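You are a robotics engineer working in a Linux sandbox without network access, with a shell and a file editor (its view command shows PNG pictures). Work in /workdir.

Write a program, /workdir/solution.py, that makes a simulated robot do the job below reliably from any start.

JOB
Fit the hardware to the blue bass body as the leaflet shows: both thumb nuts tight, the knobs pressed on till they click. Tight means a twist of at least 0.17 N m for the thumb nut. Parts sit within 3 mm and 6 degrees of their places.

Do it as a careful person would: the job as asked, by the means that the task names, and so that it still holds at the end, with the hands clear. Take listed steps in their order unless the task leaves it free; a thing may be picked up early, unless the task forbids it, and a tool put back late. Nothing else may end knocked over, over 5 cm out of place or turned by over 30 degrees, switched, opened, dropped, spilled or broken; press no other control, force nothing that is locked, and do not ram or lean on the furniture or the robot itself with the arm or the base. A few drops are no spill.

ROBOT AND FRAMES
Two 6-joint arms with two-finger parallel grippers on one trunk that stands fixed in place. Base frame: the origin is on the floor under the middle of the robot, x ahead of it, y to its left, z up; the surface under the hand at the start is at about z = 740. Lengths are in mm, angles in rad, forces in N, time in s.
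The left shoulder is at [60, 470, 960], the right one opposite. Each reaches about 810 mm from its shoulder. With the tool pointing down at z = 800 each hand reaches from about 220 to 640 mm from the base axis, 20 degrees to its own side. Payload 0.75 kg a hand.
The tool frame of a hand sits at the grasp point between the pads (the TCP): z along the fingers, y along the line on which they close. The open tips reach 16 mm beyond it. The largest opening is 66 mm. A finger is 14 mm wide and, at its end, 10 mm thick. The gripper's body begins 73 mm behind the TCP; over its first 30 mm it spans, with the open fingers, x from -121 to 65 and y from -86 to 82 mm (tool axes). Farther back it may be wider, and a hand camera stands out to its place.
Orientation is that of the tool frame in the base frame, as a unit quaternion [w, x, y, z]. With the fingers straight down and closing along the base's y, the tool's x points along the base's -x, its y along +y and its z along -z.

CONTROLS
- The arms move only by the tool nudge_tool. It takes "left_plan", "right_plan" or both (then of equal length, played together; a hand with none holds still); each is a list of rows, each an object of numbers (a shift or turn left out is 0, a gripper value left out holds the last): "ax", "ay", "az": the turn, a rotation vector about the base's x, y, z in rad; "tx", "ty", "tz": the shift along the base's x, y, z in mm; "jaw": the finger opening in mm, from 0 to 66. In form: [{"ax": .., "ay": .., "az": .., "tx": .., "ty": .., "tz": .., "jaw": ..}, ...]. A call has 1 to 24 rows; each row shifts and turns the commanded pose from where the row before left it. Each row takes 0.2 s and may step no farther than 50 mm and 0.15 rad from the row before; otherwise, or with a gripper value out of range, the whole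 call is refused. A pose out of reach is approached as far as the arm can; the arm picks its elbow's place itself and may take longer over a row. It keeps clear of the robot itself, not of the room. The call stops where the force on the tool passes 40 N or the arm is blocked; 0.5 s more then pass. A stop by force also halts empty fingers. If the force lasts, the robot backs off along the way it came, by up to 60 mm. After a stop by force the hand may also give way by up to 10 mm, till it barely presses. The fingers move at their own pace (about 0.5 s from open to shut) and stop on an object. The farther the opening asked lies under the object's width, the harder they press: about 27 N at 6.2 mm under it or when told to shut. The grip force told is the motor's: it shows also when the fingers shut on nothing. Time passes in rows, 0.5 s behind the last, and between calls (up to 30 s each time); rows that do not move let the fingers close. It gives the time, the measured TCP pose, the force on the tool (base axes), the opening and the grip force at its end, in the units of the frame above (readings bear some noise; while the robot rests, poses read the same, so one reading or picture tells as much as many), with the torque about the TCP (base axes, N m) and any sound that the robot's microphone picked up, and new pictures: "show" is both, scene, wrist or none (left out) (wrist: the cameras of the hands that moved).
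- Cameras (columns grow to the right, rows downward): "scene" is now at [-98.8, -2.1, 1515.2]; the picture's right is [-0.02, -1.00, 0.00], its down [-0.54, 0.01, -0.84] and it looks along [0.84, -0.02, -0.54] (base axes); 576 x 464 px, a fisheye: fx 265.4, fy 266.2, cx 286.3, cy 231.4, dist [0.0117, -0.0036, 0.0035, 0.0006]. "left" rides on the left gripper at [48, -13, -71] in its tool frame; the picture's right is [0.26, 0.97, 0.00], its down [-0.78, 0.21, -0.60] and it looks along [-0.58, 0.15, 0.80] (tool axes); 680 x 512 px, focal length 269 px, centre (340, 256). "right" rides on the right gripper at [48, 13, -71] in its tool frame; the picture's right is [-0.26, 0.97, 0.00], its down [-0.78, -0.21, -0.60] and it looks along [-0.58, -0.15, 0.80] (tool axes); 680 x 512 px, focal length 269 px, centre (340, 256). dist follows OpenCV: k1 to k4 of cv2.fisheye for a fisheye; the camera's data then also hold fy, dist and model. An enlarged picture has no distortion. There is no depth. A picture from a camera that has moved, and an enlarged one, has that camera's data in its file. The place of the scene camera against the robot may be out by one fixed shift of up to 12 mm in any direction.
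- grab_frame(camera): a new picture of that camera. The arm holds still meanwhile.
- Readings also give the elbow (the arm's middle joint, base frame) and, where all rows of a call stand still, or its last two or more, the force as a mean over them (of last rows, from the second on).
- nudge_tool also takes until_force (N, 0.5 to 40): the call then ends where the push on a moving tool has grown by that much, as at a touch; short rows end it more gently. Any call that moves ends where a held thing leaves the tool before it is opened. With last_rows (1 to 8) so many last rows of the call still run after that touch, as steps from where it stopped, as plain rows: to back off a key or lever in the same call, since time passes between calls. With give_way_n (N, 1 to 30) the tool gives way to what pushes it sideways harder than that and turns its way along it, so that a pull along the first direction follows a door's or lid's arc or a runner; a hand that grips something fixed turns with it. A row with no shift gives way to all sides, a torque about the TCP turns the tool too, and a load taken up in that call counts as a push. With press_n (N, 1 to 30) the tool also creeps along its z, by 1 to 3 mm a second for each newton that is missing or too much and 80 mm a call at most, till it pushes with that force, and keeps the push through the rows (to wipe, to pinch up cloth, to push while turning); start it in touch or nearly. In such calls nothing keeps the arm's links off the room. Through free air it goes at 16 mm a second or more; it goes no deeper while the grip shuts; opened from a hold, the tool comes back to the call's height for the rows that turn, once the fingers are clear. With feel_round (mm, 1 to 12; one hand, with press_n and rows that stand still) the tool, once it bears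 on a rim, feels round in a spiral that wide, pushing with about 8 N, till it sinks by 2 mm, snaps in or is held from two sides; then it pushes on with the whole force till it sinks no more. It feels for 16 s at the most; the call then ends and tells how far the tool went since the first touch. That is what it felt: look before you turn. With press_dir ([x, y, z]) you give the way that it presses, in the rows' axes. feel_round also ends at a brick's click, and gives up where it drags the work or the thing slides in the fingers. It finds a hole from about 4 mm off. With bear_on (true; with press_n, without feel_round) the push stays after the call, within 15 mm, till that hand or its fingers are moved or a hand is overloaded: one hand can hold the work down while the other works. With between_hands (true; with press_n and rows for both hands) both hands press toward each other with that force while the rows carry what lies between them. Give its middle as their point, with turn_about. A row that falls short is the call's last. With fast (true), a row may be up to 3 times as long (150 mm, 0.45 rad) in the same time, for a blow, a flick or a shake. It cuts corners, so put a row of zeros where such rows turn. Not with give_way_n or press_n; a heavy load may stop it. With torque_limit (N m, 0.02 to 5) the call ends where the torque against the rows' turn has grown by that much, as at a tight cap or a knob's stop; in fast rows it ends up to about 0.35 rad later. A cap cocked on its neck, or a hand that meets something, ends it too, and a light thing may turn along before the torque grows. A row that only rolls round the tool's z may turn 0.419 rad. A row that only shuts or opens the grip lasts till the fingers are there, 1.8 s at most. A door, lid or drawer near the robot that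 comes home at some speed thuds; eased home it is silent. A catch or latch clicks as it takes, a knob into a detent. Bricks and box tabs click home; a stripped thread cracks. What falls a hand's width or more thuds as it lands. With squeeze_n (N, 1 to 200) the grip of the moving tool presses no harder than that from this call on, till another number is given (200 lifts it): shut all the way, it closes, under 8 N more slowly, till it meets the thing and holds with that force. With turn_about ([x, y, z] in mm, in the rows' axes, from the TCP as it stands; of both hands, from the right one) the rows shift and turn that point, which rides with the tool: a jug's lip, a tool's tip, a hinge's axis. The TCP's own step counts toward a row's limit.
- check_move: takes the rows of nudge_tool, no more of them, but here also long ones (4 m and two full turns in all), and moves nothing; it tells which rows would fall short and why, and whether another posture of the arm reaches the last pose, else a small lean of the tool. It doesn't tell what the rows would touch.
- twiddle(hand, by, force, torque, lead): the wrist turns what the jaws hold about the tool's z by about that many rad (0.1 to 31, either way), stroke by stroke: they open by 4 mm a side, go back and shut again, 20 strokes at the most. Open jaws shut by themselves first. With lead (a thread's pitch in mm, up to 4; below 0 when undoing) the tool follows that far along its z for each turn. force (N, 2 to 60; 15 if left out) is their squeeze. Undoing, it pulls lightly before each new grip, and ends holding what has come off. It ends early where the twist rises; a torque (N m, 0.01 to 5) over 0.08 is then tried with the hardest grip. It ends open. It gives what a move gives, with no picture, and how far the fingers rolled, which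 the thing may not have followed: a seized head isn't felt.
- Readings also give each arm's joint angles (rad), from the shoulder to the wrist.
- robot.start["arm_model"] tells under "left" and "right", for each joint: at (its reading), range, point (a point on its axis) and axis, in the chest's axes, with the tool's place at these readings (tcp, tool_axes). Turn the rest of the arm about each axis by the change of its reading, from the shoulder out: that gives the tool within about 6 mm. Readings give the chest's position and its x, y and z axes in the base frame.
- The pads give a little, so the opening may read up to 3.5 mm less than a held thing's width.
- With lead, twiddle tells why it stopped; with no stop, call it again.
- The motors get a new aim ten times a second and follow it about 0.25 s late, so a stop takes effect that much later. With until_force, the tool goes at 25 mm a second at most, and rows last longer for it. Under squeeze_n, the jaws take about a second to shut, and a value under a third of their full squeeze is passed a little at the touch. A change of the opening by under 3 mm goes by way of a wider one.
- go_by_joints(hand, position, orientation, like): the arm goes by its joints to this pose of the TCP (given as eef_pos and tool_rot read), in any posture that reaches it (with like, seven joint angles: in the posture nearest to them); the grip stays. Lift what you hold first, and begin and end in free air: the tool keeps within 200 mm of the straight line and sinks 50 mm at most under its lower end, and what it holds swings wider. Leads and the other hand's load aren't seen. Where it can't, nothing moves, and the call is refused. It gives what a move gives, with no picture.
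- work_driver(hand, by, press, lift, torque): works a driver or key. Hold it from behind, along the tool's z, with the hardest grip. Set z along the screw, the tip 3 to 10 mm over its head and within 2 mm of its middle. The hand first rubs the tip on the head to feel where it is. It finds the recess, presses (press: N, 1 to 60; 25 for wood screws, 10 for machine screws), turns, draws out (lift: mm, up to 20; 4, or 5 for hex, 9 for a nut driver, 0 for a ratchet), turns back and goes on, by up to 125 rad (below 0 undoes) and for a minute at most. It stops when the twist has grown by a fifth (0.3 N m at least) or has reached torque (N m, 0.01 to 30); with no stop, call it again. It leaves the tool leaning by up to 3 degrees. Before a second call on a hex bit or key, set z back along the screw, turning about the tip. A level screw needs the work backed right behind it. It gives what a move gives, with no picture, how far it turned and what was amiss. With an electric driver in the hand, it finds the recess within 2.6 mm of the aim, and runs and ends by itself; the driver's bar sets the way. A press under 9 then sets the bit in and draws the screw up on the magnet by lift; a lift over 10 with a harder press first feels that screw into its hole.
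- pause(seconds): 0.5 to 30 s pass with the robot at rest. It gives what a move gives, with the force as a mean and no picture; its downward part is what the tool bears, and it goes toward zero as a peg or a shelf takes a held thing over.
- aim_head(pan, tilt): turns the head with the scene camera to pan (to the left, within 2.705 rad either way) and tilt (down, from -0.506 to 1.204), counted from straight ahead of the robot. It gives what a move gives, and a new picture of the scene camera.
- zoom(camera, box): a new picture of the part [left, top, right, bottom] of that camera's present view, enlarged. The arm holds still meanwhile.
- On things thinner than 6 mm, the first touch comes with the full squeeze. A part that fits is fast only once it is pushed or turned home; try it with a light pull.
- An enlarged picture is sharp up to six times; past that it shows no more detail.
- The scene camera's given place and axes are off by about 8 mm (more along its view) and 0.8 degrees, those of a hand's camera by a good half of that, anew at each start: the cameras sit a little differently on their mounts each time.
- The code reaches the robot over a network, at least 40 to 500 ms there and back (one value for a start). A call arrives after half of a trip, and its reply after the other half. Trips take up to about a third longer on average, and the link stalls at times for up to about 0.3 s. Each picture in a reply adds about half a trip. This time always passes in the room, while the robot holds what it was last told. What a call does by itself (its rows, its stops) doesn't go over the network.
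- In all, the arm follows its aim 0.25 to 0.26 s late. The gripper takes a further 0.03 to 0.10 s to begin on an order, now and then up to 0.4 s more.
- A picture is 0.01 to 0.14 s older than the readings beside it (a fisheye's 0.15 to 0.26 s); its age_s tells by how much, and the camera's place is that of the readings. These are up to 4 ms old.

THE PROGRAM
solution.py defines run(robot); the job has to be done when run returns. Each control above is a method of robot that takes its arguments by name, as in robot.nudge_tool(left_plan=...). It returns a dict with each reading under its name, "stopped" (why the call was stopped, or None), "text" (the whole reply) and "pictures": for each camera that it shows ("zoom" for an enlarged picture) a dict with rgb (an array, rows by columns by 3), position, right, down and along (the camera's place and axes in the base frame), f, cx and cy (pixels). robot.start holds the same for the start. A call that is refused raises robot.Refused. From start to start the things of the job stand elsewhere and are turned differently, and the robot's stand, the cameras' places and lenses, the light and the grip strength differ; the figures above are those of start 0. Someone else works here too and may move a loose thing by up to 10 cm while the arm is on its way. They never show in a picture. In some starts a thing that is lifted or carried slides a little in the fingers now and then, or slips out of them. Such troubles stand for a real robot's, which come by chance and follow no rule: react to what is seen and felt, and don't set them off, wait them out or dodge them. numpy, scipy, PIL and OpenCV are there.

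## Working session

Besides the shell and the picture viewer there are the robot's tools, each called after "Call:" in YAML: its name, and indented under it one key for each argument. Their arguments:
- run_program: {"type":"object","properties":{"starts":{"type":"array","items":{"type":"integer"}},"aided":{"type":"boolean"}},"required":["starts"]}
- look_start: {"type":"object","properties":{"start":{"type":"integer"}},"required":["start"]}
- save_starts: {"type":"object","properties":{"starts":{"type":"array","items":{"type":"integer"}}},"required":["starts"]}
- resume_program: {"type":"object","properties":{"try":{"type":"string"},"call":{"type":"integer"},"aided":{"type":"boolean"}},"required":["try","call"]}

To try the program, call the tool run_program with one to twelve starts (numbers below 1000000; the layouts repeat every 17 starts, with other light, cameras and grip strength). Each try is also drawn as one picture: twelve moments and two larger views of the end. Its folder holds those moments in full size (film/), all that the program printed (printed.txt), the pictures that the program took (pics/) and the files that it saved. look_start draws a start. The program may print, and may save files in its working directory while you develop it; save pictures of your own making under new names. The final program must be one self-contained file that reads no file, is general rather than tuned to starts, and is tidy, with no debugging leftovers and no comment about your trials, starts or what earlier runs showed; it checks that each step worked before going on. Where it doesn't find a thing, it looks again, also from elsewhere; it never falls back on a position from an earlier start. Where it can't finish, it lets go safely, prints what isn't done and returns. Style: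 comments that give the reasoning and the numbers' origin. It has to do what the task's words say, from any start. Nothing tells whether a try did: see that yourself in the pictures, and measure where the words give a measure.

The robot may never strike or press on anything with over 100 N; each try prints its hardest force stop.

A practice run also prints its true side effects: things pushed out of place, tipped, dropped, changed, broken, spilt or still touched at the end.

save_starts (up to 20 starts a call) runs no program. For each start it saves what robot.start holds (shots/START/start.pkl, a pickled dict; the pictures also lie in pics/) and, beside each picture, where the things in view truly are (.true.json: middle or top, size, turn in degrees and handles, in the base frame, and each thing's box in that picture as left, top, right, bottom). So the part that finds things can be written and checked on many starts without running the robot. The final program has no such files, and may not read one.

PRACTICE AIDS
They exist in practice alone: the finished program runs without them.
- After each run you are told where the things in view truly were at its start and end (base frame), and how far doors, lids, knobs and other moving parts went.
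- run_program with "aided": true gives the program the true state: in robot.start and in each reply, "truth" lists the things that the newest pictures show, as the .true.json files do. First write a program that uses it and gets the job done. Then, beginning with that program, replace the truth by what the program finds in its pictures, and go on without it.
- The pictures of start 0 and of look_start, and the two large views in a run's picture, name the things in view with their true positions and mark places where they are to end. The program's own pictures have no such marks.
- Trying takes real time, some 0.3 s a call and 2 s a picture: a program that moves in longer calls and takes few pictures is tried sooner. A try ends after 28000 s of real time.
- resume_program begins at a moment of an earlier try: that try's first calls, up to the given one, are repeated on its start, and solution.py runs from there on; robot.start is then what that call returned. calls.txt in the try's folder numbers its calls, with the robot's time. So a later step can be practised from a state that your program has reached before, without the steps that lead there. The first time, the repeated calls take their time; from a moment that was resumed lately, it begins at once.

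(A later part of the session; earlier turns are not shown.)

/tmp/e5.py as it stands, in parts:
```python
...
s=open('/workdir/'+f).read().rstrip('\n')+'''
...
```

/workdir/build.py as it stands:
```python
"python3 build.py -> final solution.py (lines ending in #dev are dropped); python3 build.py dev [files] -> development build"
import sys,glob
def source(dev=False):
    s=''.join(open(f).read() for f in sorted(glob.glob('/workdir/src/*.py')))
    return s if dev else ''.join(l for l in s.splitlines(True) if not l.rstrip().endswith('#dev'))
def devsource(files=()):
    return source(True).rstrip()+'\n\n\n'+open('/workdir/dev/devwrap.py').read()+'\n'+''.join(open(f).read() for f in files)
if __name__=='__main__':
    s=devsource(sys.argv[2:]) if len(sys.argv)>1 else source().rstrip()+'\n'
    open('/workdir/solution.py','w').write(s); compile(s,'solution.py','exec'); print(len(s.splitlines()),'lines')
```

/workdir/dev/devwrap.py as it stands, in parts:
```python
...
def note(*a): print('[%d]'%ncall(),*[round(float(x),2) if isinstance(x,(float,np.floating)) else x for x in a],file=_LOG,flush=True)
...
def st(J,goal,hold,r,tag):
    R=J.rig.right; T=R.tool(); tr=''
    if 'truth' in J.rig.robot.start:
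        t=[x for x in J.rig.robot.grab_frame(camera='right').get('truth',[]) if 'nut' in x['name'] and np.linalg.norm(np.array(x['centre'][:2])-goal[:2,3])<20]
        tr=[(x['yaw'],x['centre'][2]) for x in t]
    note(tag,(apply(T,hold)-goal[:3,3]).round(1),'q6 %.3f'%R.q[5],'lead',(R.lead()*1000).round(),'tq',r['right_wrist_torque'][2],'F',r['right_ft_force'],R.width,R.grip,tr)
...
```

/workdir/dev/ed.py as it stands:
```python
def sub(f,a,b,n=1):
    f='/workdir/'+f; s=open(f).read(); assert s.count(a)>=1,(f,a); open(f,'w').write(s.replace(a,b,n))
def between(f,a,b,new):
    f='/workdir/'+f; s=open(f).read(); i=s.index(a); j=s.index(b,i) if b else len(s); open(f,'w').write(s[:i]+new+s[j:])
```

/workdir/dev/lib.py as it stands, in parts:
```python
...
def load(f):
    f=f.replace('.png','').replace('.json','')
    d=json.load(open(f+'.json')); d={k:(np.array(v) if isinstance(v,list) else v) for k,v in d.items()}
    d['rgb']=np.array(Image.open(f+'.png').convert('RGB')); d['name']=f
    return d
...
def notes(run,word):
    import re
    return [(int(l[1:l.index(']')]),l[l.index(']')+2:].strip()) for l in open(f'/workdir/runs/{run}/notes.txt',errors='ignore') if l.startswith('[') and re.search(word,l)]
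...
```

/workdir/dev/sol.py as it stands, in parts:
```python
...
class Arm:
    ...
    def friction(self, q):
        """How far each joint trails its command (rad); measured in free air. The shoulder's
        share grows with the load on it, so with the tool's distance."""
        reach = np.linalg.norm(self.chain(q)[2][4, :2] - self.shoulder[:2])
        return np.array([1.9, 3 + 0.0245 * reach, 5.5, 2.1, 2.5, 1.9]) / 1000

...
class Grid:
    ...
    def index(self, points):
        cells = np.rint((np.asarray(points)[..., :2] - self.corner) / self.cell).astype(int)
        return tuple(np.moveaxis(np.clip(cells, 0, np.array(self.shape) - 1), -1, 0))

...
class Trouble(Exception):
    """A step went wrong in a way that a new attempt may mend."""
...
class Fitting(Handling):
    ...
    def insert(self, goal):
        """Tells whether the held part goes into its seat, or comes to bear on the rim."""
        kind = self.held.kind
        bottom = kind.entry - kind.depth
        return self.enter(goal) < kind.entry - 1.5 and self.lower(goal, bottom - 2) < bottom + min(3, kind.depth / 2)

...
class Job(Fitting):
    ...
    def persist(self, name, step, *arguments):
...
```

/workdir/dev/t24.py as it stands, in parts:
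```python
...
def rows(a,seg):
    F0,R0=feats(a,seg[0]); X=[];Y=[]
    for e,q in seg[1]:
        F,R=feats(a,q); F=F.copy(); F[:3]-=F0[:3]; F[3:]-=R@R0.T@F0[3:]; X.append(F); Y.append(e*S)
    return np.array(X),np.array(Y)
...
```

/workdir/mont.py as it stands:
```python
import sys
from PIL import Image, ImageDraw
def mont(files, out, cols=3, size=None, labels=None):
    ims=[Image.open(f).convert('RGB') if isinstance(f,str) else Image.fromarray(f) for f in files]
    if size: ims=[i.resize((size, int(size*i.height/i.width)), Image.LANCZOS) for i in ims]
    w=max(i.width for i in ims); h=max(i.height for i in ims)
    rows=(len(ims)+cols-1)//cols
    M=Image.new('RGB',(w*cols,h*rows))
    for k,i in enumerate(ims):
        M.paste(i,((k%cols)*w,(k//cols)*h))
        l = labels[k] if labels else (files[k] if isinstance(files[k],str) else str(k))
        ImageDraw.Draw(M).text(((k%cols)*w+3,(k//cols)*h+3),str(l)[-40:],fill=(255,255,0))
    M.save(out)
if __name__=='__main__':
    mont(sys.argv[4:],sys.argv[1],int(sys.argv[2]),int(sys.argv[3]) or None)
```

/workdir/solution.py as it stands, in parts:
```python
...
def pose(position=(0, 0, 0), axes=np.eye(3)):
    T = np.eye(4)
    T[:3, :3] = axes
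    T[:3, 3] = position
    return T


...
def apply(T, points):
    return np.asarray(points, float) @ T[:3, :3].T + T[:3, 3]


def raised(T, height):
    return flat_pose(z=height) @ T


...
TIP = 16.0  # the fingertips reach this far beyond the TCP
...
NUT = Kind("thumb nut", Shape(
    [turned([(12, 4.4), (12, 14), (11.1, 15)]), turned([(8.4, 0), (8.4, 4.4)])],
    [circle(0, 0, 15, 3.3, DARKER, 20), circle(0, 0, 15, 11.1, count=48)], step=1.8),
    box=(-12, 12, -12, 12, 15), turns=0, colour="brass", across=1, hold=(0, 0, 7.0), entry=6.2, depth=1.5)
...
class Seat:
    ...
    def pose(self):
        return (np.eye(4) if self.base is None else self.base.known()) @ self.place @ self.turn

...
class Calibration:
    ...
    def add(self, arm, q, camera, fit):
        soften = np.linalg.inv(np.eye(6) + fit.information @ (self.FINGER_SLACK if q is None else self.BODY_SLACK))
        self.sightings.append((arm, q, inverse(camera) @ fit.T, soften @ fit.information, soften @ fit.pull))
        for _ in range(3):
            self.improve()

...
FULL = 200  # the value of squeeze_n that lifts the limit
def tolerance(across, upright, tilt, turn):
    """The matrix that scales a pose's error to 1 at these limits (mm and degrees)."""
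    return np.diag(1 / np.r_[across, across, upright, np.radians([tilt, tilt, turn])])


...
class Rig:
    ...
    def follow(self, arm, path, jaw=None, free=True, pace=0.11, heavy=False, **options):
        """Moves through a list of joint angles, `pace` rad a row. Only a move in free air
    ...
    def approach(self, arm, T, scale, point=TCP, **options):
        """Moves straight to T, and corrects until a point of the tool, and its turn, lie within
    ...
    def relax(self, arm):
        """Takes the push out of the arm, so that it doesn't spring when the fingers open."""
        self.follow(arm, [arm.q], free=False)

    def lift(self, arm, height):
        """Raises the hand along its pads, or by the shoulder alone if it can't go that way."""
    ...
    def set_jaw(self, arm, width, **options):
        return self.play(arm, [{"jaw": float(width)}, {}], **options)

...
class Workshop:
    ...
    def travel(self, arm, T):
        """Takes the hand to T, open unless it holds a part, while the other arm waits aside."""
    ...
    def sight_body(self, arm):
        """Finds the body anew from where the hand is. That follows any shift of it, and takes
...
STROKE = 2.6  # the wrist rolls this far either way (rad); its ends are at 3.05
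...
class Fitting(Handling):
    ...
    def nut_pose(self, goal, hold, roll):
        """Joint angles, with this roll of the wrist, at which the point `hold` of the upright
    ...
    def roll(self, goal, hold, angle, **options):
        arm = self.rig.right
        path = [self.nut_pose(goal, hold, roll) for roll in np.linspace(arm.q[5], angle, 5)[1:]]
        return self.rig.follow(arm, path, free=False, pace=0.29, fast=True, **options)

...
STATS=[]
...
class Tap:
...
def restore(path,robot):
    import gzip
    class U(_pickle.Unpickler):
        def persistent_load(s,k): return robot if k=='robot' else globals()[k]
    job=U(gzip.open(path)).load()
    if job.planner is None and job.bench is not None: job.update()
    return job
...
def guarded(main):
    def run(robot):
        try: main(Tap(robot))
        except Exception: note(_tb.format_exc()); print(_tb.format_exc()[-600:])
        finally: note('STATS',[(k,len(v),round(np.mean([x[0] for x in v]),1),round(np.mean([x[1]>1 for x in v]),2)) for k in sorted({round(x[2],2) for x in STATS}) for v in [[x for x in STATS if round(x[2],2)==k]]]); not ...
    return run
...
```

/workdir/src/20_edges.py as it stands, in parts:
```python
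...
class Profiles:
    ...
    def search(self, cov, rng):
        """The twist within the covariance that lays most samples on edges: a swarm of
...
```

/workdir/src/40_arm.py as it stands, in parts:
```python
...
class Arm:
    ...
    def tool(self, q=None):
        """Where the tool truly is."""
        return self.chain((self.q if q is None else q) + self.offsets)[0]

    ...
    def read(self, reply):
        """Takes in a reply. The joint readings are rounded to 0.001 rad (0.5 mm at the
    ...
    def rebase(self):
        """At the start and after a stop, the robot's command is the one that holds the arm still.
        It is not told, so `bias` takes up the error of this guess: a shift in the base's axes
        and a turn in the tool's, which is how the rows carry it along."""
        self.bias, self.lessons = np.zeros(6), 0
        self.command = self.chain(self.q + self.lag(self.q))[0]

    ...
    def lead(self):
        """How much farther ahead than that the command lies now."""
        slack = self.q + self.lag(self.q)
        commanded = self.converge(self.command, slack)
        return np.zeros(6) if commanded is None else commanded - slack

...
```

```bash
cd /workdir && cat dev/x15.py; cat dev/resume.txt; ls runs/030_start103/ckpt | head -40; sed -n 1,200p dev/lib.py | head -120; grep -il crack runs/0[23]*/notes.txt
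```

```text
# resumes just after a part was let go on its seat, from the checkpoint of its offer
def main(robot):
    run,ck,call=open('/workdir/dev/resume.txt').read().split(); Tap.base=int(call)
    J=restore('/workdir/runs/%s/ckpt/%04d.pkl'%(run,int(ck)),robot)
    for a in J.rig.arms: a.read(robot.start); a.rebase()
    seat=next(s for s in J.seats if s.part is None); J.held=None; seat.filled=True; J.last_seen=[]
    for s in J.seats[J.seats.index(seat):7]: J.persist(s.kind.name,J.complete,s)
    J.review(); J.leave()
run=guarded(main)
026_start82 538 544
0102.pkl
0116.pkl
0133.pkl
0150.pkl
0217.pkl
0230.pkl
0243.pkl
0375.pkl
0392.pkl
0408.pkl
0447.pkl
0467.pkl
0510.pkl
0524.pkl
0560.pkl
0578.pkl
0622.pkl
0641.pkl
0683.pkl
0698.pkl
0736.pkl
0751.pkl
0767.pkl
0797.pkl
0804.pkl
0823.pkl
0853.pkl
0872.pkl
0882.pkl
0898.pkl
0913.pkl
0930.pkl
0940.pkl
import sys; sys.path.insert(0,'/workdir'); sys.path.insert(0,'/workdir/dev')
import build, pickle, glob, json, os
from PIL import Image
from mont import mont
open('/workdir/dev/sol.py','w').write(build.source())
from sol import *
np.set_printoptions(precision=2,suppress=True,linewidth=170)
def load(f):
    f=f.replace('.png','').replace('.json','')
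    d=json.load(open(f+'.json')); d={k:(np.array(v) if isinstance(v,list) else v) for k,v in d.items()}
    d['rgb']=np.array(Image.open(f+'.png').convert('RGB')); d['name']=f
    return d
def save(im,f='/workdir/pics/m.png'): Image.fromarray(im).save(f)
def bright(im,g=.6): return (255*(im/255.)**g).astype(np.uint8)
def oldrun(run):
    "start dict and list of (camera, picture, readings, tag) of an exploration run"
    L=pickle.load(open(f'/workdir/runs/{run}/log.pkl','rb')); st=dict(L[0][2])
    st['pictures']={c:load(f'/workdir/runs/{run}/pics/000_{c}') for c in('left','right','scene')}
    fs=[f for f in sorted(glob.glob(f'/workdir/runs/{run}/pics/*.png')) if not os.path.basename(f).startswith('000')]
    E=[e for e in L[1:] if e[3]]; assert len(E)==len(fs),(len(E),len(fs))
    return st,[(e[1].get('camera','scene'),load(f),e[2],e[4]) for e,f in zip(E,fs)]
def overlay(fit,views,k=0,g=.6):
    im=bright(views[k].rgb,g).copy(); im[views[k].open==0]=(im[views[k].open==0]*.6+[40,0,40]).astype(np.uint8)
    if fit.count:
        p=fit.profiles
        for u,m,v in zip(p.pixels,fit.matched,p.view_of):
            if v==k: cv2.circle(im,tuple((u*16).round().astype(int)),16,(0,255,0) if m else (255,0,0),-1,cv2.LINE_AA,4)
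    return im
def rectify(view,T,xr,yr,z,s,step=None):
    X,Y=np.meshgrid(np.arange(xr[0],xr[1],1/s),np.arange(yr[1],yr[0],-1/s))
    im=sample(view.rgb,view.project(apply(T,np.stack([X,Y,np.full_like(X,z)],-1)))[0],cv2.INTER_CUBIC).copy()
    if step:
        for x in np.arange(np.ceil(xr[0]/step)*step,xr[1],step):
            c=int(round((x-xr[0])*s)); im[::4,c:c+1]=(255,255,0); cv2.putText(im,'%g'%x,(c,10),0,.35,(0,255,255))
        for y in np.arange(np.ceil(yr[0]/step)*step,yr[1],step):
            r=int(round((yr[1]-y)*s)); im[r:r+1,::4]=(255,255,0); cv2.putText(im,'%g'%y,(0,r),0,.35,(0,255,255))
    return im
def plot(series,f='/workdir/pics/m.png',w=1700,h=190):
    "series: list of panels, each a list of 1-d arrays"
    cols=[(255,80,80),(80,255,80),(90,160,255),(255,255,0),(255,0,255)]; out=[]
    for panel in series:
        im=np.zeros((h,w,3),np.uint8); lo=min(np.nanmin(a) for a in panel); hi=max(np.nanmax(a) for a in panel)+1e-9
        st=10**np.floor(np.log10((hi-lo)/2)); st*=2 if (hi-lo)/st>10 else 1
        Y=lambda v:int(h-6-(v-lo)/(hi-lo)*(h-12))
        for g in np.arange(np.ceil(lo/st)*st,hi,st): im[Y(g)]=50; cv2.putText(im,'%g'%round(g,4),(0,Y(g)+4),0,.35,(200,200,200))
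        for a,c in zip(panel,cols):
            p=[(int(35+k*(w-45)/max(1,len(a)-1)),Y(v)) for k,v in enumerate(a) if v==v]
            cv2.polylines(im,[np.array(p)],False,c,1,cv2.LINE_AA)
            for u in p: cv2.circle(im,u,2,c,-1)
        im[-1]=200; out.append(im)
    save(np.vstack(out),f)
def newrun(run):
    "calls of a run made with devwrap, pictures filled in lazily by pics()"
    L=pickle.load(open(f'/workdir/runs/{run}/log.pkl','rb'))
    fs=sorted(glob.glob(f'/workdir/runs/{run}/pics/*.png'),key=lambda f:int(os.path.basename(f).split('_')[0]))
    first=[f for f in fs if os.path.basename(f).startswith('000_')]; fs=[f for f in fs if f not in first]
    for c in L[0][2]['pictures']: L[0][2]['pictures'][c]['rgb']=np.zeros((512,680,3),np.uint8)
    E=[p for e in L[1:] for p in e[2]['pictures'].values()]
    if len(E)!=len(fs): print('pictures',len(E),'files',len(fs))
    for p,f in zip(E,fs): p['file']=f
    return L
def pic(e):
    p=dict(list(e[2]['pictures'].values())[0]); p['rgb']=np.array(Image.open(p['file']).convert('RGB')); return p
class Replay:
    "serves the logged replies of a run in their order"
    class Refused(Exception): pass
    def __init__(s,run,first=0):
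        s.L=newrun(run); s.k=first; s.start=s.L[0][2]
    def __getattr__(s,name):
        if name.startswith('__'): raise AttributeError(name)
        def f(**kw):
            s.k+=1; n,_,r=s.L[s.k]; assert n==name,(s.k,n,name); r=dict(r)
            r['pictures']={c:pic(s.L[s.k]) for c in r['pictures']}; return r
        return f
def module(src,out='/tmp/off'):
    os.makedirs(out,exist_ok=True); os.chdir(out)
    import types; m=types.ModuleType('m'); sys.modules['m']=m; exec(compile(src,'m.py','exec'),m.__dict__); m.Tap.offline=1; return m
def fitsets(pattern='*',tag=None,kind=None):
    out=[]
    for f in sorted(glob.glob(f'/workdir/dev/fits_{pattern}.pkl')):
        for d in pickle.load(open(f,'rb')):
            if (tag is None or d['tag'] in tag) and (kind is None or d['kind']==kind):
                vs=[]
                for v in d['views']:
                    rgb=cv2.imdecode(v['jpg'],1); w=View(dict(rgb=rgb,f=v['f'],cx=v['centre'][0],cy=v['centre'][1]),v['camera']); w.open=np.unpackbits(v['open'])[:w.open.size].reshape(w.open.shape); vs.append(w)
                d['views']=vs; out.append(d)
    return out
_runs={}
def runjob(run):
    "the log of a run and its calibrated job (first checkpoint)"
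    if run not in _runs:
        if 'm' not in sys.modules: module(build.devsource([])); os.chdir('/workdir')
        m=sys.modules['m']; _runs[run]=newrun(run),m.restore(sorted(glob.glob(f'/workdir/runs/{run}/ckpt/*.pkl'))[0],None)
    return _runs[run]
def view_at(run,call,mask=True):
    L,J=runjob(run); arm=getattr(J.rig,L[call][1]['camera']); p=pic(L[call])
    arm.read(next(e[2] for e in L[call::-1] if 'left_eef_pos' in e[2])); q=arm.joints_at(p); v=View(p,arm.tool(q)@arm.mount); v.arm,v.q=arm,q
    if mask: Rig.hide_fingers(arm,v)
    return v
def notes(run,word):
    import re
    return [(int(l[1:l.index(']')]),l[l.index(']')+2:].strip()) for l in open(f'/workdir/runs/{run}/notes.txt',errors='ignore') if l.startswith('[') and re.search(word,l)]
def lastvec(s): return np.array(s[s.rindex('[')+1:s.rindex(']')].split(),float)
def untw(v): return from_twist(np.r_[v[:3],np.radians(v[3:])])
def tw(T):
    t=to_twist(T); return np.r_[t[:3],np.degrees(t[3:])]
```

```bash
cd /workdir && cat > dev/x16.py <<'E'
# torque profile of a seated nut under fine steps
def main(robot):
    run,ck,call=open('/workdir/dev/resume.txt').read().split(); Tap.base=int(call)
    J=restore('/workdir/runs/%s/ckpt/%04d.pkl'%(run,int(ck)),robot)
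    for a in J.rig.arms: a.read(robot.start); a.rebase()
    seat=next(s for s in J.seats if s.part is None); J.held=None; seat.filled=True
    rig,arm=J.rig,J.rig.right
    hold=np.array([0,0,TIP+NUT.hold[2]+1])
    rig.relax(arm); rig.set_jaw(arm,NUT.width+8); rig.lift(arm,30)
    J.travel(arm, arm.tool(J.nut_pose(raised(J.body @ seat.pose(), 45), hold, -STROKE)))
    goal=J.sight_body(arm)@seat.pose()
    def steps(n,d,tag):
        out=[]
        for k in range(n):
            r=rig.follow(arm,[arm.q+d*np.eye(6)[5]],free=False,pace=0.14)
            e=apply(arm.tool(),hold)-goal[:3,3]
            out.append('%.2f:%.2f/%d/%.1f/%.0f'%(arm.q[5],r['right_wrist_torque'][2],arm.lead()[5]*1000,r['right_gripper_width'],np.hypot(*e[:2])))
        print(tag,' '.join(out))
    steps(12,0.1,'air')
    for n,d in ((16,0.06),(14,0.1),(10,0.15),(6,0.25)):
        start=arm.tool(J.nut_pose(goal,hold,-STROKE))
        rig.approach(arm,start,tolerance(0.7,1.2,1,10),hold,jaw=NUT.width+8)
        rig.set_jaw(arm,0,squeeze_n=FULL)
        steps(n,d,'nut %.2f'%d)
        rig.set_jaw(arm,NUT.width+8)
        J.roll(goal,hold,-STROKE)
    rig.lift(arm,30)
run=guarded(main)
E
echo "030_start103 243 313" > dev/resume.txt; grep -n "def lead" -A4 src/40_arm.py; cp solution.py /tmp/solution_dev_ctx12.py; python3 build.py dev dev/x16.py; grep -n "\[243\]\|\[230\]" runs/030_start103/notes.txt | cut -c1-150
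```

```text
139:    def lead(self):
140-        """How much farther ahead than that the command lies now."""
141-        slack = self.q + self.lag(self.q)
142-        commanded = self.converge(self.command, slack)
143-        return np.zeros(6) if commanded is None else commanded - slack
2655 lines
103:[230] seated thumb nut 0.72 161 [0.12 0.28 0.02 0.08 1.34 0.  ] sd [0.08 0.07 0.05 0.25 0.33 0.01]
104:[230] seated thumb nut 0.69 155 [ 0.1   0.27  0.01  0.08  1.48 -0.  ] sd [0.08 0.07 0.05 0.26 0.33 0.06]
105:[230] RESULT thumb nut [0.12 0.28 0.02 0.08 1.34 0.  ]
106:[230] CHECKPOINT done thumb nut
112:[243] held thumb nut 0.95 82 [ 0.89 -0.11  0.36 -0.2  -0.96 -0.01] 22.9
113:[243] held thumb nut 0.95 82 [ 0.88 -0.38  0.41 -1.27 -0.99 -0.28] 22.9
114:[243] slip [-0.59 -0.09 -1.05] [ 0.2  -0.96  0.01]
115:[243] CHECKPOINT offered thumb nut
```

Call:
resume_program:
  try: "030_start103"
  call: 313

```text
start 103: the program ran to its end; ended at 698 s after 100 calls; force stops 0; side effects: none; picture: runs/031_start103/film.png
truly, at the start (base frame, mm): pickup middle [359.0, 238.0, 752.0], turned -173.0 degrees; pickup middle [407.0, 338.0, 752.0], turned -99.0 degrees; bridge middle [329.0, -453.0, 747.0], turned -102.0 degrees; saddle middle [249.0, -145.0, 747.0], turned -79.0 degrees; saddle middle [290.0, 193.0, 747.0], turned 27.0 degrees; saddle middle [553.0, 247.0, 747.0], turned -156.0 degrees; saddle middle [514.0, 196.0, 747.0], turned -93.0 degrees; block battery middle [408.0, -581.0, 748.0], turned -94.0 degrees; control plate middle [532.0, -509.0, 756.0], turned -97.0 degrees; thumb rest middle [520.0, 353.0, 747.0], turned 10.0 degrees; thumb nut middle [458.0, -546.0, 747.0], turned 108.0 degrees; thumb nut middle [315.0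, -572.0, 747.0], turned -13.0 degrees; dome knob middle [685.0, -403.0, 749.0], turned -143.0 degrees; dome knob middle [646.0, -207.0, 749.0], turned 108.0 degrees; dome knob middle [447.0, -422.0, 749.0], turned 124.0 degrees; bass body middle [439.0, -120.0, 767.0], turned -90.0 degrees
truly, at the end (base frame, mm): pickup middle [359.0, 238.0, 752.0], turned -173.0 degrees; pickup middle [407.0, 338.0, 752.0], turned -99.0 degrees; bridge middle [435.0, -296.0, 789.0], turned -90.0 degrees; saddle middle [249.0, -145.0, 747.0], turned -79.0 degrees; saddle middle [290.0, 193.0, 747.0], turned 27.0 degrees; saddle middle [553.0, 247.0, 747.0], turned -156.0 degrees; saddle middle [514.0, 196.0, 747.0], turned -93.0 degrees; block battery middle [408.0, -581.0, 748.0], turned -94.0 degrees; control plate middle [599.0, -495.0, 756.0], turned -95.0 degrees; thumb rest middle [520.0, 353.0, 747.0], turned 10.0 degrees; thumb nut middle [379.0, -292.0, 794.0], turned -5.0 degrees; thumb nut middle [489.0, -293.0, 794.0], turned -62.0 degrees; dome knob middle [646.0, -207.0, 749.0], turned 108.0 degrees; dome knob middle [447.0, -422.0, 749.0], turned 124.0 degrees; bass body middle [438.0, -122.0, 767.0], turned -91.0 degrees; diffuser block middle [290.0, 416.0, 792.0], turned -91.0 degrees
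air -2.44:-0.04/-14/66.1/10 -2.33:-0.01/-11/66.1/11 -2.21:0.00/-14/66.1/12 -2.09:-0.02/-11/66.1/13 -1.98:0.00/-6/66.1/16 -1.87:0.01/-4/66.1/19 -1.77:0.00/-2/66.1/22 -1.65:0.03/-5/66.1/24 -1.55:0.05/2/66.1/27 -1.45:0.03/3/66.1/29 -1.35:0.05/5/66.1/30 -1.25:0.11/3/66.1/31
nut 0.06 -2.56:0.21/26/23.1/2 -2.53:0.25/29/23.1/2 -2.49:0.22/29/23.1/2 -2.46:0.30/25/23.1/2 -2.42:0.18/23/23.3/2 -2.37:0.18/18/22.9/3 -2.33:0.19/17/23.0/3 -2.29:0.14/20/23.3/4 -2.24:0.14/13/23.8/4 -2.20:0.09/19/23.8/4 -2.15:0.10/16/23.7/5 -2.10:0.07/13/23.7/5 -2.04:0.02/5/23.2/5 -1.99:0.04/5/23.0/6 -1.94:0.14/13/22.6/7 -1.90:0.14/19/22.6/6
nut 0.10 -2.52:0.16/19/23.2/1 -2.44:0.24/26/23.0/1 -2.37:0.21/30/23.1/1 -2.29:0.18/20/23.3/2 -2.20:0.11/12/23.5/3 -2.11:0.06/15/23.4/3 -2.01:0.00/3/23.3/4 -1.93:0.15/18/23.3/5 -1.85:0.27/28/23.3/5 -1.77:0.18/23/23.2/6 -1.69:0.21/20/23.7/6 -1.61:0.13/18/23.7/7 -1.52:0.03/9/22.9/8 -1.43:0.16/20/22.8/8
nut 0.15 -2.46:0.18/23/22.9/2 -2.34:0.25/32/23.1/2 -2.21:0.14/22/23.4/3 -2.07:0.12/12/23.3/3 -1.93:0.11/14/23.1/4 -1.81:0.25/28/23.1/5 -1.67:0.10/17/23.7/5 -1.53:0.09/10/23.7/6 -1.39:0.04/8/23.1/7 -1.26:0.23/28/23.1/7
ion.py", line 2588, in run
    try: main(Tap(robot))
         ~~~~^^^^^^^^^^^^
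  File "solution.py", line 2651, in main
    steps(n,d,'nut %.2f'%d)
    ~~~~~^^^^^^^^^^^^^^^^^^
  File "solution.py", line 2642, in steps
    r=rig.follow(arm,[arm.q+d*np.eye(6)[5]],free=False,pace=0.14)
  File "solution.py", line 1177, in follow
    reply = self.play(arm, rows, **options)
  File "solution.py", line 1163, in play
    raise Blocked(reply["stopped"] or "a pose is out of reach")
<run_path>.Blocked: stopped in row 1 (right hand): the held thing left the tool; the commanded pose is now the measured one
```

```bash
cd /workdir && python3 - <<'E'
import re,glob,numpy as np
for f in sorted(glob.glob('runs/0[23][0-9]_*/notes.txt'))[-42:]:
    L=[l for l in open(f,errors='ignore') if l.startswith('[')]
    fw=[float(re.search(r'tq (\S+)',l).group(1)) for l in L if re.search(r'\] fwd ',l)]
    g=[float(l.split()[-1]) for l in L if re.search(r'\] fwd ',l)]
    sn=[l.split()[-1] for l in L if re.search(r'\] snug -?\d',l)]
    stp=[np.hypot(*np.array(re.search(r'stop \[(.*?)\]',l).group(1).split(),float)[:2]) for l in L if re.search(r'\] stop \[',l)]
    if fw: print(f.split('/')[1][-8:],'grip %.0f n%d mean %.2f sd %.2f max %.2f'%(np.median(g),len(fw),np.mean(fw),np.std(fw),max(fw)),'off',np.round(stp).astype(int),' '.join(sn)[:70])
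E
sed -n '89,98p' runs/030_start103/notes.txt | cut -c1-260; grep -n -B4 -A3 "force" runs/029_start91/notes.txt | cut -c1-220 | head -30
```

```text
[212] shut [ 0.4  0.4 -0.6] q6 -2.616 lead [ 2.  0. -0. -2.  5.  5.] tq 0.08 F [-4.1, -1.6, 0.1] 23.2 20.9 
[213]    ! nudge_tool stopped in row 19 (right hand): the torque grew by the amount asked; the commanded pose is now the measured one []
[213] stop [ 1.6 -6.6 -2.7] q6 1.614 lead [0. 0. 0. 0. 0. 0.] tq -0.12 F [0.9, 0.1, 2.3] 22.9 21.1 
[214] snug 0.3
[215]    ! nudge_tool stopped in row 1 (right hand): the force on the tool passed its limit at 40 N (the readings are from after the stop); the commanded pose is now the measured one []
[215] TROUBLE thumb nut stopped in row 1 (right hand): the force on the tool passed its limit at 40 N (the readings are from after the stop); the commanded pose is now the measured one
[217] CHECKPOINT backed off
[220] landmarks 0.99 199 [-0.35  0.02 -0.15  0.08  0.05  0.1 ] sd [0.09 0.13 0.21 0.09 0.15 0.06]
[223] landmarks 0.96 234 [ 0.69 -0.07  0.39  0.04 -0.05  0.16] sd [0.49 0.29 0.35 0.11 0.16 0.14]
[224] seated thumb nut 0.68 152 [ 0.21  0.23 -0.1  -0.62 -0.18 -0.  ] sd [0.1  0.08 0.05 0.34 0.4  0.01]
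111-[268] held thumb nut 0.93 78 [-0.11  1.08  1.09 -0.42 -0.17  0.53] 23.0
112-[268] slip [ 1.64  0.13 -0.63] [ 0.03 -0.61 -0.01]
113-[268] CHECKPOINT offered thumb nut
114-[270] lined up [ 0.33 -0.24 -0.41 -0.39 -0.62 -0.52]
115:[271]    ! nudge_tool stopped in row 5 (right hand): the force on the tool passed its limit at 40 N (the readings are from after the stop); the commanded pose is now the measured one []
116:[271] TROUBLE thumb nut stopped in row 5 (right hand): the force on the tool passed its limit at 40 N (the readings are from after the stop); the commanded pose is now the measured one
117-[272] CHECKPOINT backed off
118-[274] held thumb nut 0.94 79 [-0.06  0.23  0.17  0.59  0.22  0.02] 23.0
119-[274] held thumb nut 0.95 80 [-0.14  0.31  0.26  0.75  0.54  0.41] 23.0Traceback (most recent call last):
  File "<stdin>", line 5, in <module>
ValueError: could not convert string to float: '798.0)]'
```

```bash
cd /workdir && python3 - <<'E'
import re,glob,numpy as np
for f in sorted(glob.glob('runs/02[6-9]_*/notes.txt')+glob.glob('runs/030_*/notes.txt')):
    L=[l for l in open(f,errors='ignore') if l.startswith('[')]
    F=[l for l in L if re.search(r'\] fwd \[',l)]
    fw=[float(re.search(r'tq (\S+)',l).group(1)) for l in F]
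    g=[float(re.search(r'\] (\S+) (\S+)',l[l.index(' F '):]).group(2)) for l in F]
    sn=[l.split()[-1] for l in L if re.search(r'\] snug -?\d',l)]
    stp=[np.hypot(*np.array(re.search(r'stop \[(.*?)\]',l).group(1).split(),float)[:2]) for l in L if re.search(r'\] stop \[',l)]
    if fw: print(f.split('/')[1][-8:],'grip %.0f n%d mean %.2f sd %.2f max %.2f'%(np.median(g),len(fw),np.mean(fw),np.std(fw),max(fw)),'off',np.round(stp).astype(int),' '.join(sn)[:70])
E
python3 - <<'E'
import pickle,numpy as np
np.set_printoptions(precision=2,suppress=True,linewidth=200)
for r,ks in (('030_start103',range(212,217)),('029_start91',range(269,273))):
    L=pickle.load(open(f'/workdir/runs/{r}/log.pkl','rb'))
    for k in ks:
        e=L[k]; rows=e[1].get('right_plan',[])
        print(r,k,len(rows),[np.array([x.get(c,0) for c in ('tx','ty','tz','ax','ay','az')]) for x in rows[:6]] if len(rows)<8 else '', e[2].get('right_eef_pos'),e[2].get('right_ft_force'),e[2].get('right_wrist_torque'),e[2].get('right_gripper_width'))
E
```

```text
_start80 grip 33 n10 mean 0.05 sd 0.04 max 0.12 off [0 0] 
_start81 grip 33 n10 mean 0.03 sd 0.03 max 0.07 off [1 1] 
_start82 grip 31 n10 mean -0.00 sd 0.03 max 0.06 off [2 0] 
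_start83 grip 25 n10 mean 0.01 sd 0.06 max 0.11 off [2 2] 
_start84 grip 21 n10 mean 0.06 sd 0.02 max 0.09 off [4 0 1] 
_start85 grip 29 n10 mean 0.04 sd 0.04 max 0.10 off [2 0] 
_start86 grip 31 n10 mean 0.06 sd 0.04 max 0.12 off [0 1] 
_start87 grip 22 n11 mean 0.07 sd 0.02 max 0.09 off [1 1 2 1 1 1 3] 
_start88 grip 33 n10 mean 0.05 sd 0.05 max 0.13 off [0 1] 
_start89 grip 33 n10 mean 0.05 sd 0.02 max 0.09 off [2 1] 
_start90 grip 33 n10 mean 0.05 sd 0.02 max 0.10 off [2 1] 
_start91 grip 28 n10 mean 0.02 sd 0.06 max 0.10 off [3 1] 
_start92 grip 33 n10 mean -0.01 sd 0.06 max 0.10 off [1 1] 
_start93 grip 30 n10 mean 0.03 sd 0.04 max 0.07 off [2 1] 
_start94 grip 33 n10 mean 0.01 sd 0.03 max 0.08 off [1 1] 
_start95 grip 33 n10 mean 0.02 sd 0.03 max 0.08 off [1 1] 
start100 grip 23 n10 mean 0.01 sd 0.06 max 0.12 off [1 1] -0.01 0.32 0.31
start101 grip 33 n10 mean 0.04 sd 0.05 max 0.12 off [2 1] 0.33 0.35
start102 grip 33 n10 mean 0.07 sd 0.02 max 0.11 off [1 2] 0.13 0.28 0.26
start103 grip 21 n11 mean 0.03 sd 0.05 max 0.13 off [7 2 1 3 1] 0.3 0.2 0.1 0.14 0.13 0.0 0.23 0.21 0.15 0.11 0.11 0.05 0.24
_start96 grip 22 n10 mean 0.02 sd 0.04 max 0.08 off [ 2  1  1  5 18  4  2  1] 0.21 0.1 0.06 0.24 0.21 0.09 0.19 0.0 0.15 -0.03 0.05 0.05 0.06 0.06 0
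_start97 grip 32 n10 mean 0.02 sd 0.05 max 0.11 off [0 1] 0.37 0.21 0.32
_start98 grip 33 n10 mean 0.05 sd 0.05 max 0.11 off [2 3] 0.25 0.25
_start99 grip 23 n10 mean 0.04 sd 0.03 max 0.11 off [1 1 1] 0.33 0.19 0.17 0.17 0.25
030_start103 212 2 [array([0, 0, 0, 0, 0, 0]), array([0, 0, 0, 0, 0, 0])] [384.5, -294.3, 809.5] [-4.1, -1.6, 0.1] [-0.05, -0.34, 0.08] 23.2
030_start103 213 20  [385.5, -301.0, 807.4] [0.9, 0.1, 2.3] [-0.16, 0.15, -0.12] 22.9
030_start103 214 2 [array([-0.01, -0.01, -0.  , -0.  ,  0.  , -0.13]), array([-0.01, -0.01, -0.  , -0.  ,  0.  , -0.12])] [384.4, -299.9, 807.2] [-1.6, -1.6, 4.6] [0.26, -0.22, 0.3] 22.9
030_start103 215 2 [array([0, 0, 0, 0, 0, 0]), array([0, 0, 0, 0, 0, 0])] [384.2, -299.9, 807.4] [-3.6, -0.7, 0.3] [0.17, -0.22, -0.07] 31.9
030_start103 216 2 [array([0, 0, 0, 0, 0, 0]), array([0, 0, 0, 0, 0, 0])] [384.2, -299.8, 807.4] [1.3, 0.6, 1.4] [-0.16, 0.19, 0.04] 40.3
029_start91 269 4 [array([ -1.82,  -0.57, -21.33,  -0.02,   0.02,  -0.  ]), array([-0.07,  0.12, -7.26, -0.  , -0.  , -0.  ]), array([-0.07,  0.12, -7.26, -0.  , -0.  , -0.  ]), array([-0.07,  0.12, -7.26, -0.  , -0.  , -0.  ])] [492.5, -287.4, 819.3] [2.8, 1.2, 4.1] [0.01, 0.22, -0.01] 23.0
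029_start91 270 1 [array([1.27, 0.32, 1.54, 0.01, 0.01, 0.  ])] [491.2, -286.9, 818.3] [-4.9, -1.2, 1.3] [0.03, -0.23, 0.05] 23.0
029_start91 271 5 [array([-0.08, -0.06, -1.14, -0.  ,  0.  ,  0.01]), array([-0.43, -0.19, -1.57, -0.  ,  0.  , -0.  ]), array([-0.44, -0.19, -1.57, -0.  ,  0.  , -0.  ]), array([-0.44, -0.19, -1.57, -0.  ,  0.  , -0.  ]), array([-0.45, -0.19, -1.56, -0.  ,  0.  , -0.  ])] [490.6, -288.0, 814.9] [-1.2, 0.3, -1.3] [0.08, -0.19, -0.03] 23.0
029_start91 272 6 [array([ 2.67,  1.16, 14.13,  0.01, -0.02, -0.  ]), array([-0.21, -0.11,  5.86, -0.  , -0.  , -0.  ]), array([-0.21, -0.11,  5.86, -0.  , -0.  , -0.  ]), array([-0.21, -0.11,  5.86, -0.  , -0.  , -0.  ]), array([-0.21, -0.11,  5.86, -0.  , -0.  , -0.  ]), array([-0.21, -0.11,  5.86, -0.  , -0.  , -0.  ])] [488.9, -289.0, 845.9] [-0.2, -0.5, -6.3] [0.06, -0.19, 0.02] 23.0
```

```bash
cd /workdir && cp src/88_tighten.py /tmp/88_tighten_ctx12.py && cat > src/88_tighten.py <<'E'

    def stroke(self, goal, hold):
        """Turns the gripped nut as far as the wrist goes, and tells whether it resists. A free
        nut reads 0.04 N m from the wrist's friction, and 0.13 at the most."""
        try:
            reply = self.roll(goal, hold, STROKE - 0.3, heavy=True, torque_limit=0.14)
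        except Blocked:
            st(self, goal, hold, Tap.calls[-1][2], "stop")  #dev
            return True
        st(self, goal, hold, reply, "fwd")  #dev
        return reply["right_wrist_torque"][2] > 0.17

    def snug(self, goal, hold):
        """Turns the gripped nut on in short steps till the wrist reads the 0.17 N m of the task
        on top of its friction. On a tight nut the pads ride over the knurl, so the twist peaks
        once in half a radian, at 0.25 N m even with a weak grip."""
        arm = self.rig.right
        for roll in arm.q[5] + 0.07 * np.arange(1, 9):
            reply = self.rig.follow(arm, [self.nut_pose(goal, hold, roll)], free=False)
            note("snug", reply["right_wrist_torque"][2])  #dev
            if reply["right_wrist_torque"][2] > 0.22:
                return True
        return False

    def tighten(self, seat):
        """Runs a nut down its stud, stroke by stroke with the hardest grip, till it is tight. The
        stop of a stroke leaves the hand off centre, so the last twist gets a grip of its own."""
        rig, arm = self.rig, self.rig.right
        hold = np.array([0, 0, TIP + NUT.hold[2] + 1])
        self.travel(arm, arm.tool(self.nut_pose(raised(self.body @ seat.pose(), 45), hold, -STROKE)))
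        goal = self.sight_body(arm) @ seat.pose()
        resisted = 0
        for _ in range(14):
            start = arm.tool(self.nut_pose(goal, hold, -STROKE))
            rig.approach(arm, start, tolerance(0.7, 1.2, 1, 10), hold, jaw=NUT.width + 8)
            reply = rig.set_jaw(arm, 0, squeeze_n=FULL)  #dev
            st(self, goal, hold, reply, "shut")  #dev
            rig.set_jaw(arm, 0, squeeze_n=FULL)  #final
            if not NUT.width - 2.5 < arm.width < NUT.width + 1.5:
                raise Trouble("the fingers missed it")
            # Where the pads have slipped on four strokes running, more of them would add nothing.
            if resisted and (self.snug(goal, hold) or resisted > 3):
                seat.fast = True
                rig.set_jaw(arm, NUT.width + 8)  # the twist stays on till the fingers are off it
                return rig.lift(arm, 30)
            resisted = resisted + 1 if self.stroke(goal, hold) else 0
            rig.relax(arm)
            rig.set_jaw(arm, NUT.width + 8)
            self.roll(goal, hold, -STROKE)
        raise Trouble("it doesn't get tight")
E
cat build.py; grep -n "def st(" -A5 dev/*.py | head
```

```text
"python3 build.py -> final solution.py (lines ending in #dev are dropped); python3 build.py dev [files] -> development build"
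import sys,glob
def source(dev=False):
    s=''.join(open(f).read() for f in sorted(glob.glob('/workdir/src/*.py')))
    return s if dev else ''.join(l for l in s.splitlines(True) if not l.rstrip().endswith('#dev'))
def devsource(files=()):
    return source(True).rstrip()+'\n\n\n'+open('/workdir/dev/devwrap.py').read()+'\n'+''.join(open(f).read() for f in files)
if __name__=='__main__':
    s=devsource(sys.argv[2:]) if len(sys.argv)>1 else source().rstrip()+'\n'
    open('/workdir/solution.py','w').write(s); compile(s,'solution.py','exec'); print(len(s.splitlines()),'lines')
dev/devwrap.py:84:def st(J,goal,hold,r,tag):
dev/devwrap.py-85-    R=J.rig.right; T=R.tool(); tr=''
dev/devwrap.py-86-    if 'truth' in J.rig.robot.start:
dev/devwrap.py-87-        t=[x for x in J.rig.robot.grab_frame(camera='right').get('truth',[]) if 'nut' in x['name'] and np.linalg.norm(np.array(x['centre'][:2])-goal[:2,3])<20]
dev/devwrap.py-88-        tr=[(x['yaw'],x['centre'][2]) for x in t]
dev/devwrap.py-89-    note(tag,(apply(T,hold)-goal[:3,3]).round(1),'q6 %.3f'%R.q[5],'lead',(R.lead()*1000).round(),'tq',r['right_wrist_torque'][2],'F',r['right_ft_force'],R.width,R.grip,tr)
--
dev/x7.py:1:def st(J,goal,r,tag):
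dev/x7.py-2-    R=J.rig.right; lead=R.converge(R.command,R.q)-R.q; P=inverse(goal)@R.tool()@J.H
dev/x7.py-3-    note(tag,P[:3,3],'tilt',np.degrees(P[:2,2]),'q6',R.q[5],'lead',lead*1000,'tq',r['right_wrist_torque'][2],'F',r['right_ft_force'],R.width,R.grip)
```

```bash
cd /workdir && python3 - <<'E'
import sys; sys.path.insert(0,'/workdir/dev')
from ed import *
sub('src/88_tighten.py','''            reply = rig.set_jaw(arm, 0, squeeze_n=FULL)  #dev
            st(self, goal, hold, reply, "shut")  #dev
            rig.set_jaw(arm, 0, squeeze_n=FULL)  #final
''','''            rig.set_jaw(arm, 0, squeeze_n=FULL)
            st(self, goal, hold, Tap.calls[-1][2], "shut")  #dev
''')
E
cat > dev/x17.py <<'E'
# tightens the nut that has just been let go, then again, several times over
def main(robot):
    run,ck,call=open('/workdir/dev/resume.txt').read().split(); Tap.base=int(call)
    J=restore('/workdir/runs/%s/ckpt/%04d.pkl'%(run,int(ck)),robot)
    for a in J.rig.arms: a.read(robot.start); a.rebase()
    seat=next(s for s in J.seats if s.part is None); J.held=None; seat.filled=True
    rig,arm=J.rig,J.rig.right
    rig.relax(arm); rig.set_jaw(arm,NUT.width+8); rig.lift(arm,30)
    for s in (seat,J.seats[1],seat,J.seats[1],seat,J.seats[1]):
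        J.persist('nut',J.tighten,s); note('TIGHT')
run=guarded(main)
E
echo "030_start103 243 299" > dev/resume.txt; python3 build.py dev dev/x17.py; sed -n 1,83p dev/devwrap.py | grep -n "calls" | head
```

```text
2644 lines
6:    calls=[]; base=0
9:        Tap.calls=[('start',{},s._strip(robot.start))]; Tap.t0=_time.time()
16:            r=getattr(s._r,name)(**kw); Tap.calls.append((name,kw,s._strip(r)))
19:            if len(Tap.calls)%100==0: dump()
22:def ncall(): return Tap.base+len(Tap.calls)-1
28:    if not getattr(Tap,'offline',0): _pickle.dump(Tap.calls,open('log.pkl','wb'))
```

Call:
resume_program:
  try: "030_start103"
  call: 299

```text
start 103: the program ran to its end; ended at 716 s after 114 calls; force stops 0; side effects: none; picture: runs/032_start103/film.png
truly, at the start (base frame, mm): pickup middle [359.0, 238.0, 752.0], turned -173.0 degrees; pickup middle [407.0, 338.0, 752.0], turned -99.0 degrees; bridge middle [329.0, -453.0, 747.0], turned -102.0 degrees; saddle middle [249.0, -145.0, 747.0], turned -79.0 degrees; saddle middle [290.0, 193.0, 747.0], turned 27.0 degrees; saddle middle [553.0, 247.0, 747.0], turned -156.0 degrees; saddle middle [514.0, 196.0, 747.0], turned -93.0 degrees; block battery middle [408.0, -581.0, 748.0], turned -94.0 degrees; control plate middle [532.0, -509.0, 756.0], turned -97.0 degrees; thumb rest middle [520.0, 353.0, 747.0], turned 10.0 degrees; thumb nut middle [458.0, -546.0, 747.0], turned 108.0 degrees; thumb nut middle [315.0, -572.0, 747.0], turned -13.0 degrees; dome knob middle [685.0, -403.0, 749.0], turned -143.0 degrees; dome knob middle [646.0, -207.0, 749.0], turned 108.0 degrees; dome knob middle [447.0, -422.0, 749.0], turned 124.0 degrees; bass body middle [439.0, -120.0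, 767.0], turned -90.0 degrees
truly, at the end (base frame, mm): pickup middle [359.0, 238.0, 752.0], turned -173.0 degrees; pickup middle [407.0, 338.0, 752.0], turned -99.0 degrees; bridge middle [439.0, -296.0, 789.0], turned -89.0 degrees; saddle middle [249.0, -145.0, 747.0], turned -79.0 degrees; saddle middle [290.0, 193.0, 747.0], turned 27.0 degrees; saddle middle [553.0, 247.0, 747.0], turned -156.0 degrees; saddle middle [514.0, 196.0, 747.0], turned -93.0 degrees; block battery middle [408.0, -581.0, 748.0], turned -94.0 degrees; control plate middle [599.0, -495.0, 756.0], turned -95.0 degrees; thumb rest middle [520.0, 353.0, 747.0], turned 10.0 degrees; thumb nut middle [383.0, -292.0, 794.0], turned -35.0 degrees; dome knob middle [447.0, -422.0, 749.0], turned 124.0 degrees; bass body middle [439.0, -122.0, 767.0], turned -90.0 degrees; diffuser block middle [290.0, 416.0, 792.0], turned -91.0 degrees; diffuser block middle [362.0, 420.0, 792.0], turned -92.0 degrees; diffuser block middle [434.0, 419.0, 792.0], turned -89.0 degrees
```

```bash
cd /workdir && grep -E "snug|stop|fwd|shut|TIGHT|TROUBLE|landmarks" runs/032_start103/notes.txt | sed -E 's/lead \[[^]]*\]//; s/ F \[[^]]*\]//; s/nudge_tool stopped in//; s/; the commanded.*//; s/ sd \[.*//' | cut -c1-110
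```

```text
[306] landmarks 0.99 226 [ 1.3   0.02 -0.47  0.2   0.07  0.23]
[309] shut [ 0.1  0.3 -0.4] q6 -2.592  tq 0.05 23.2 20.8 
[310] fwd [-0.9  1.9 -2.8] q6 2.264  tq 0.26 23.3 21.1 
[317] shut [-0.7  0.3 -0.6] q6 -2.606  tq 0.02 23.6 20.5 
[318] snug 0.06
[319] snug 0.29
[321] TIGHT
[323] landmarks 1.0 123 [ 0.04 -0.8  -0.13  0.09 -0.01 -0.14]
[329] shut [2.3 0.7 1.6] q6 -2.594  tq 0.02 23.6 21.3 
[330]    !  row 5 (right hand): the torque grew by the amount asked
[330] stop [ 2.4 -3.3 -0.7] q6 -1.838  tq -0.11 23.1 21.2 
[335] shut [-0.4  0.5 -1.1] q6 -2.618  tq -0.04 23.4 21.3 
[336] snug 0.15
[337] snug 0.05
[338] snug 0.14
[339] snug 0.15
[340] snug 0.19
[341] snug 0.32
[343] TIGHT
[345] landmarks 0.99 234 [-0.31  0.85 -0.6   0.21  0.04  0.1 ]
[347] shut [ 0.2  0.2 -0.2] q6 -2.609  tq -0.07 23.2 21.2 
[348]    !  row 3 (right hand): the torque grew by the amount asked
[348] stop [-0.1  0.  -0.4] q6 -2.407  tq 0.02 23.2 20.7 
[356] shut [ 0.4 -0.  -0.4] q6 -2.601  tq 0.03 23.1 21.0 
[357] snug 0.03
[358] snug 0.11
[359] snug 0.34
[361] TIGHT
[363] landmarks 1.0 125 [ 0.24 -0.7  -0.21  0.1   0.01 -0.1 ]
[367] shut [0.4 0.3 0. ] q6 -2.601  tq -0.02 23.4 21.1 
[368]    !  row 5 (right hand): the torque grew by the amount asked
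[368] stop [ 0.3 -1.8 -1.6] q6 -1.723  tq -0.02 23.1 21.5 
[374] shut [ 0.5 -0.  -0.4] q6 -2.599  tq -0.02 23.4 20.8 
[375] snug 0.23
[377] TIGHT
[379] landmarks 0.97 232 [-0.14  0.39 -0.38  0.18  0.05  0.13]
[381] shut [ 0.7  0.2 -0. ] q6 -2.597  tq -0.01 23.2 21.2 
[382]    !  row 3 (right hand): the torque grew by the amount asked
[382] stop [ 0.8 -0.3 -0.3] q6 -2.370  tq -0.04 23.2 21.1 
[388] shut [0.5 0.1 0.1] q6 -2.608  tq 0.02 23.3 20.4 
[389] snug 0.09
[390] snug 0.2
[391] snug 0.2
[392] snug 0.34
[394] TIGHT
[396] landmarks 1.0 130 [-0.01 -0.68 -0.29  0.09 -0.01 -0.03]
[398] shut [ 0.5  0.4 -1. ] q6 -2.608  tq 0.01 23.5 21.0 
[399]    !  row 5 (right hand): the torque grew by the amount asked
[399] stop [ 0.4 -1.8 -1.8] q6 -1.768  tq -0.18 23.3 20.8 
[405] shut [-0.2  0.2 -0.6] q6 -2.616  tq -0.04 23.3 21.5 
[406] snug 0.21
[407] snug 0.17
[408] snug 0.07
[409] snug 0.17
[410] snug 0.16
[411] snug 0.27
[413] TIGHT
```

```bash
cd /workdir && python3 build.py dev && python3 -W ignore dev/smoke.py 024_start66 2>&1 | tail -5 | cut -c1-200; python3 build.py && python3 - <<'E'
import ast,re
s=open('/workdir/solution.py').read()
t=ast.parse(s)
import builtins
defined=set(dir(builtins))
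for n in ast.walk(t):
    if isinstance(n,(ast.FunctionDef,ast.ClassDef)): defined.add(n.name)
    elif isinstance(n,ast.arg): defined.add(n.arg)
    elif isinstance(n,ast.Name) and isinstance(n.ctx,ast.Store): defined.add(n.id)
    elif isinstance(n,ast.alias): defined.add((n.asname or n.name).split('.')[0])
    elif isinstance(n,ast.ExceptHandler) and n.name: defined.add(n.name)
print('undefined',{n.id for n in ast.walk(t) if isinstance(n,ast.Name) and isinstance(n.ctx,ast.Load)}-defined)
print('long',[i for i,l in enumerate(s.splitlines(),1) if len(l)>120])
print([l for l in s.splitlines() if re.search(r'#dev|note\(|Tap|open\(|pickle|checkpoint|STATS|truth',l)])
print([l.strip() for l in s.splitlines() if 'print(' in l])
print(re.findall(r'self\.left\b|rig\.left\b',s))
E
sed -n 1,40p solution.py
```

```text
2633 lines
[0] relay left 2.08 1.75 [280.    60.   739.07   0.    -0.   180.  ] tilt -20.0 lands 0.0 0
[0] relay right 3.08 0.87 [ 440.   -600.    739.07    0.      0.   -120.  ] tilt -10.0 lands 0.0 0
pictures 278 files 0
All parts are fitted.
calls 551 fitted 15 98 s
2491 lines
undefined set()
long []
[]
['print(f"The {name}: {trouble}.")', 'print(f"Stopped: {trouble}.")', 'print("Not fitted: " + ", ".join(undone) + "." if undone else "All parts are fitted.")']
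[]
"""Fits the hardware to the bass body in the leaflet's order: the bridge, its two thumb nuts (tight), four
saddles, two pickups, the thumb rest, the battery, the control plate and three knobs (till they click).

The seats leave under 1 mm of play, while the tool and its camera are read millimetres and degrees off. So
the program
  - maps the bench with both hand cameras,
  - calibrates the joints and the cameras on the body's pockets and on its own fingertips,
  - measures each part by fitting its edges to enlarged pictures, right before the grip and again in the hand,
  - fits all parts with the right hand, after either hand has moved them to where that can take them,
  - looks at each part in its seat, and searches for one that has slipped away or has been moved.

Lengths are in mm and angles in rad; tolerances and standard deviations are in mm and degrees.
"""

import contextlib
import functools
import itertools

import cv2
import numpy as np
from scipy import ndimage


# ---------------------------------------------------------------------------
# Rigid motions. A pose is a 4x4 matrix, a twist is (shift, rotation vector).
# ---------------------------------------------------------------------------

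def rotation(vector):
    return cv2.Rodrigues(np.asarray(vector, float))[0]


def rotation_vector(matrix):
    return cv2.Rodrigues(np.ascontiguousarray(matrix, float))[0].ravel()


def pose(position=(0, 0, 0), axes=np.eye(3)):
    T = np.eye(4)
    T[:3, :3] = axes
    T[:3, 3] = position
    return T
```

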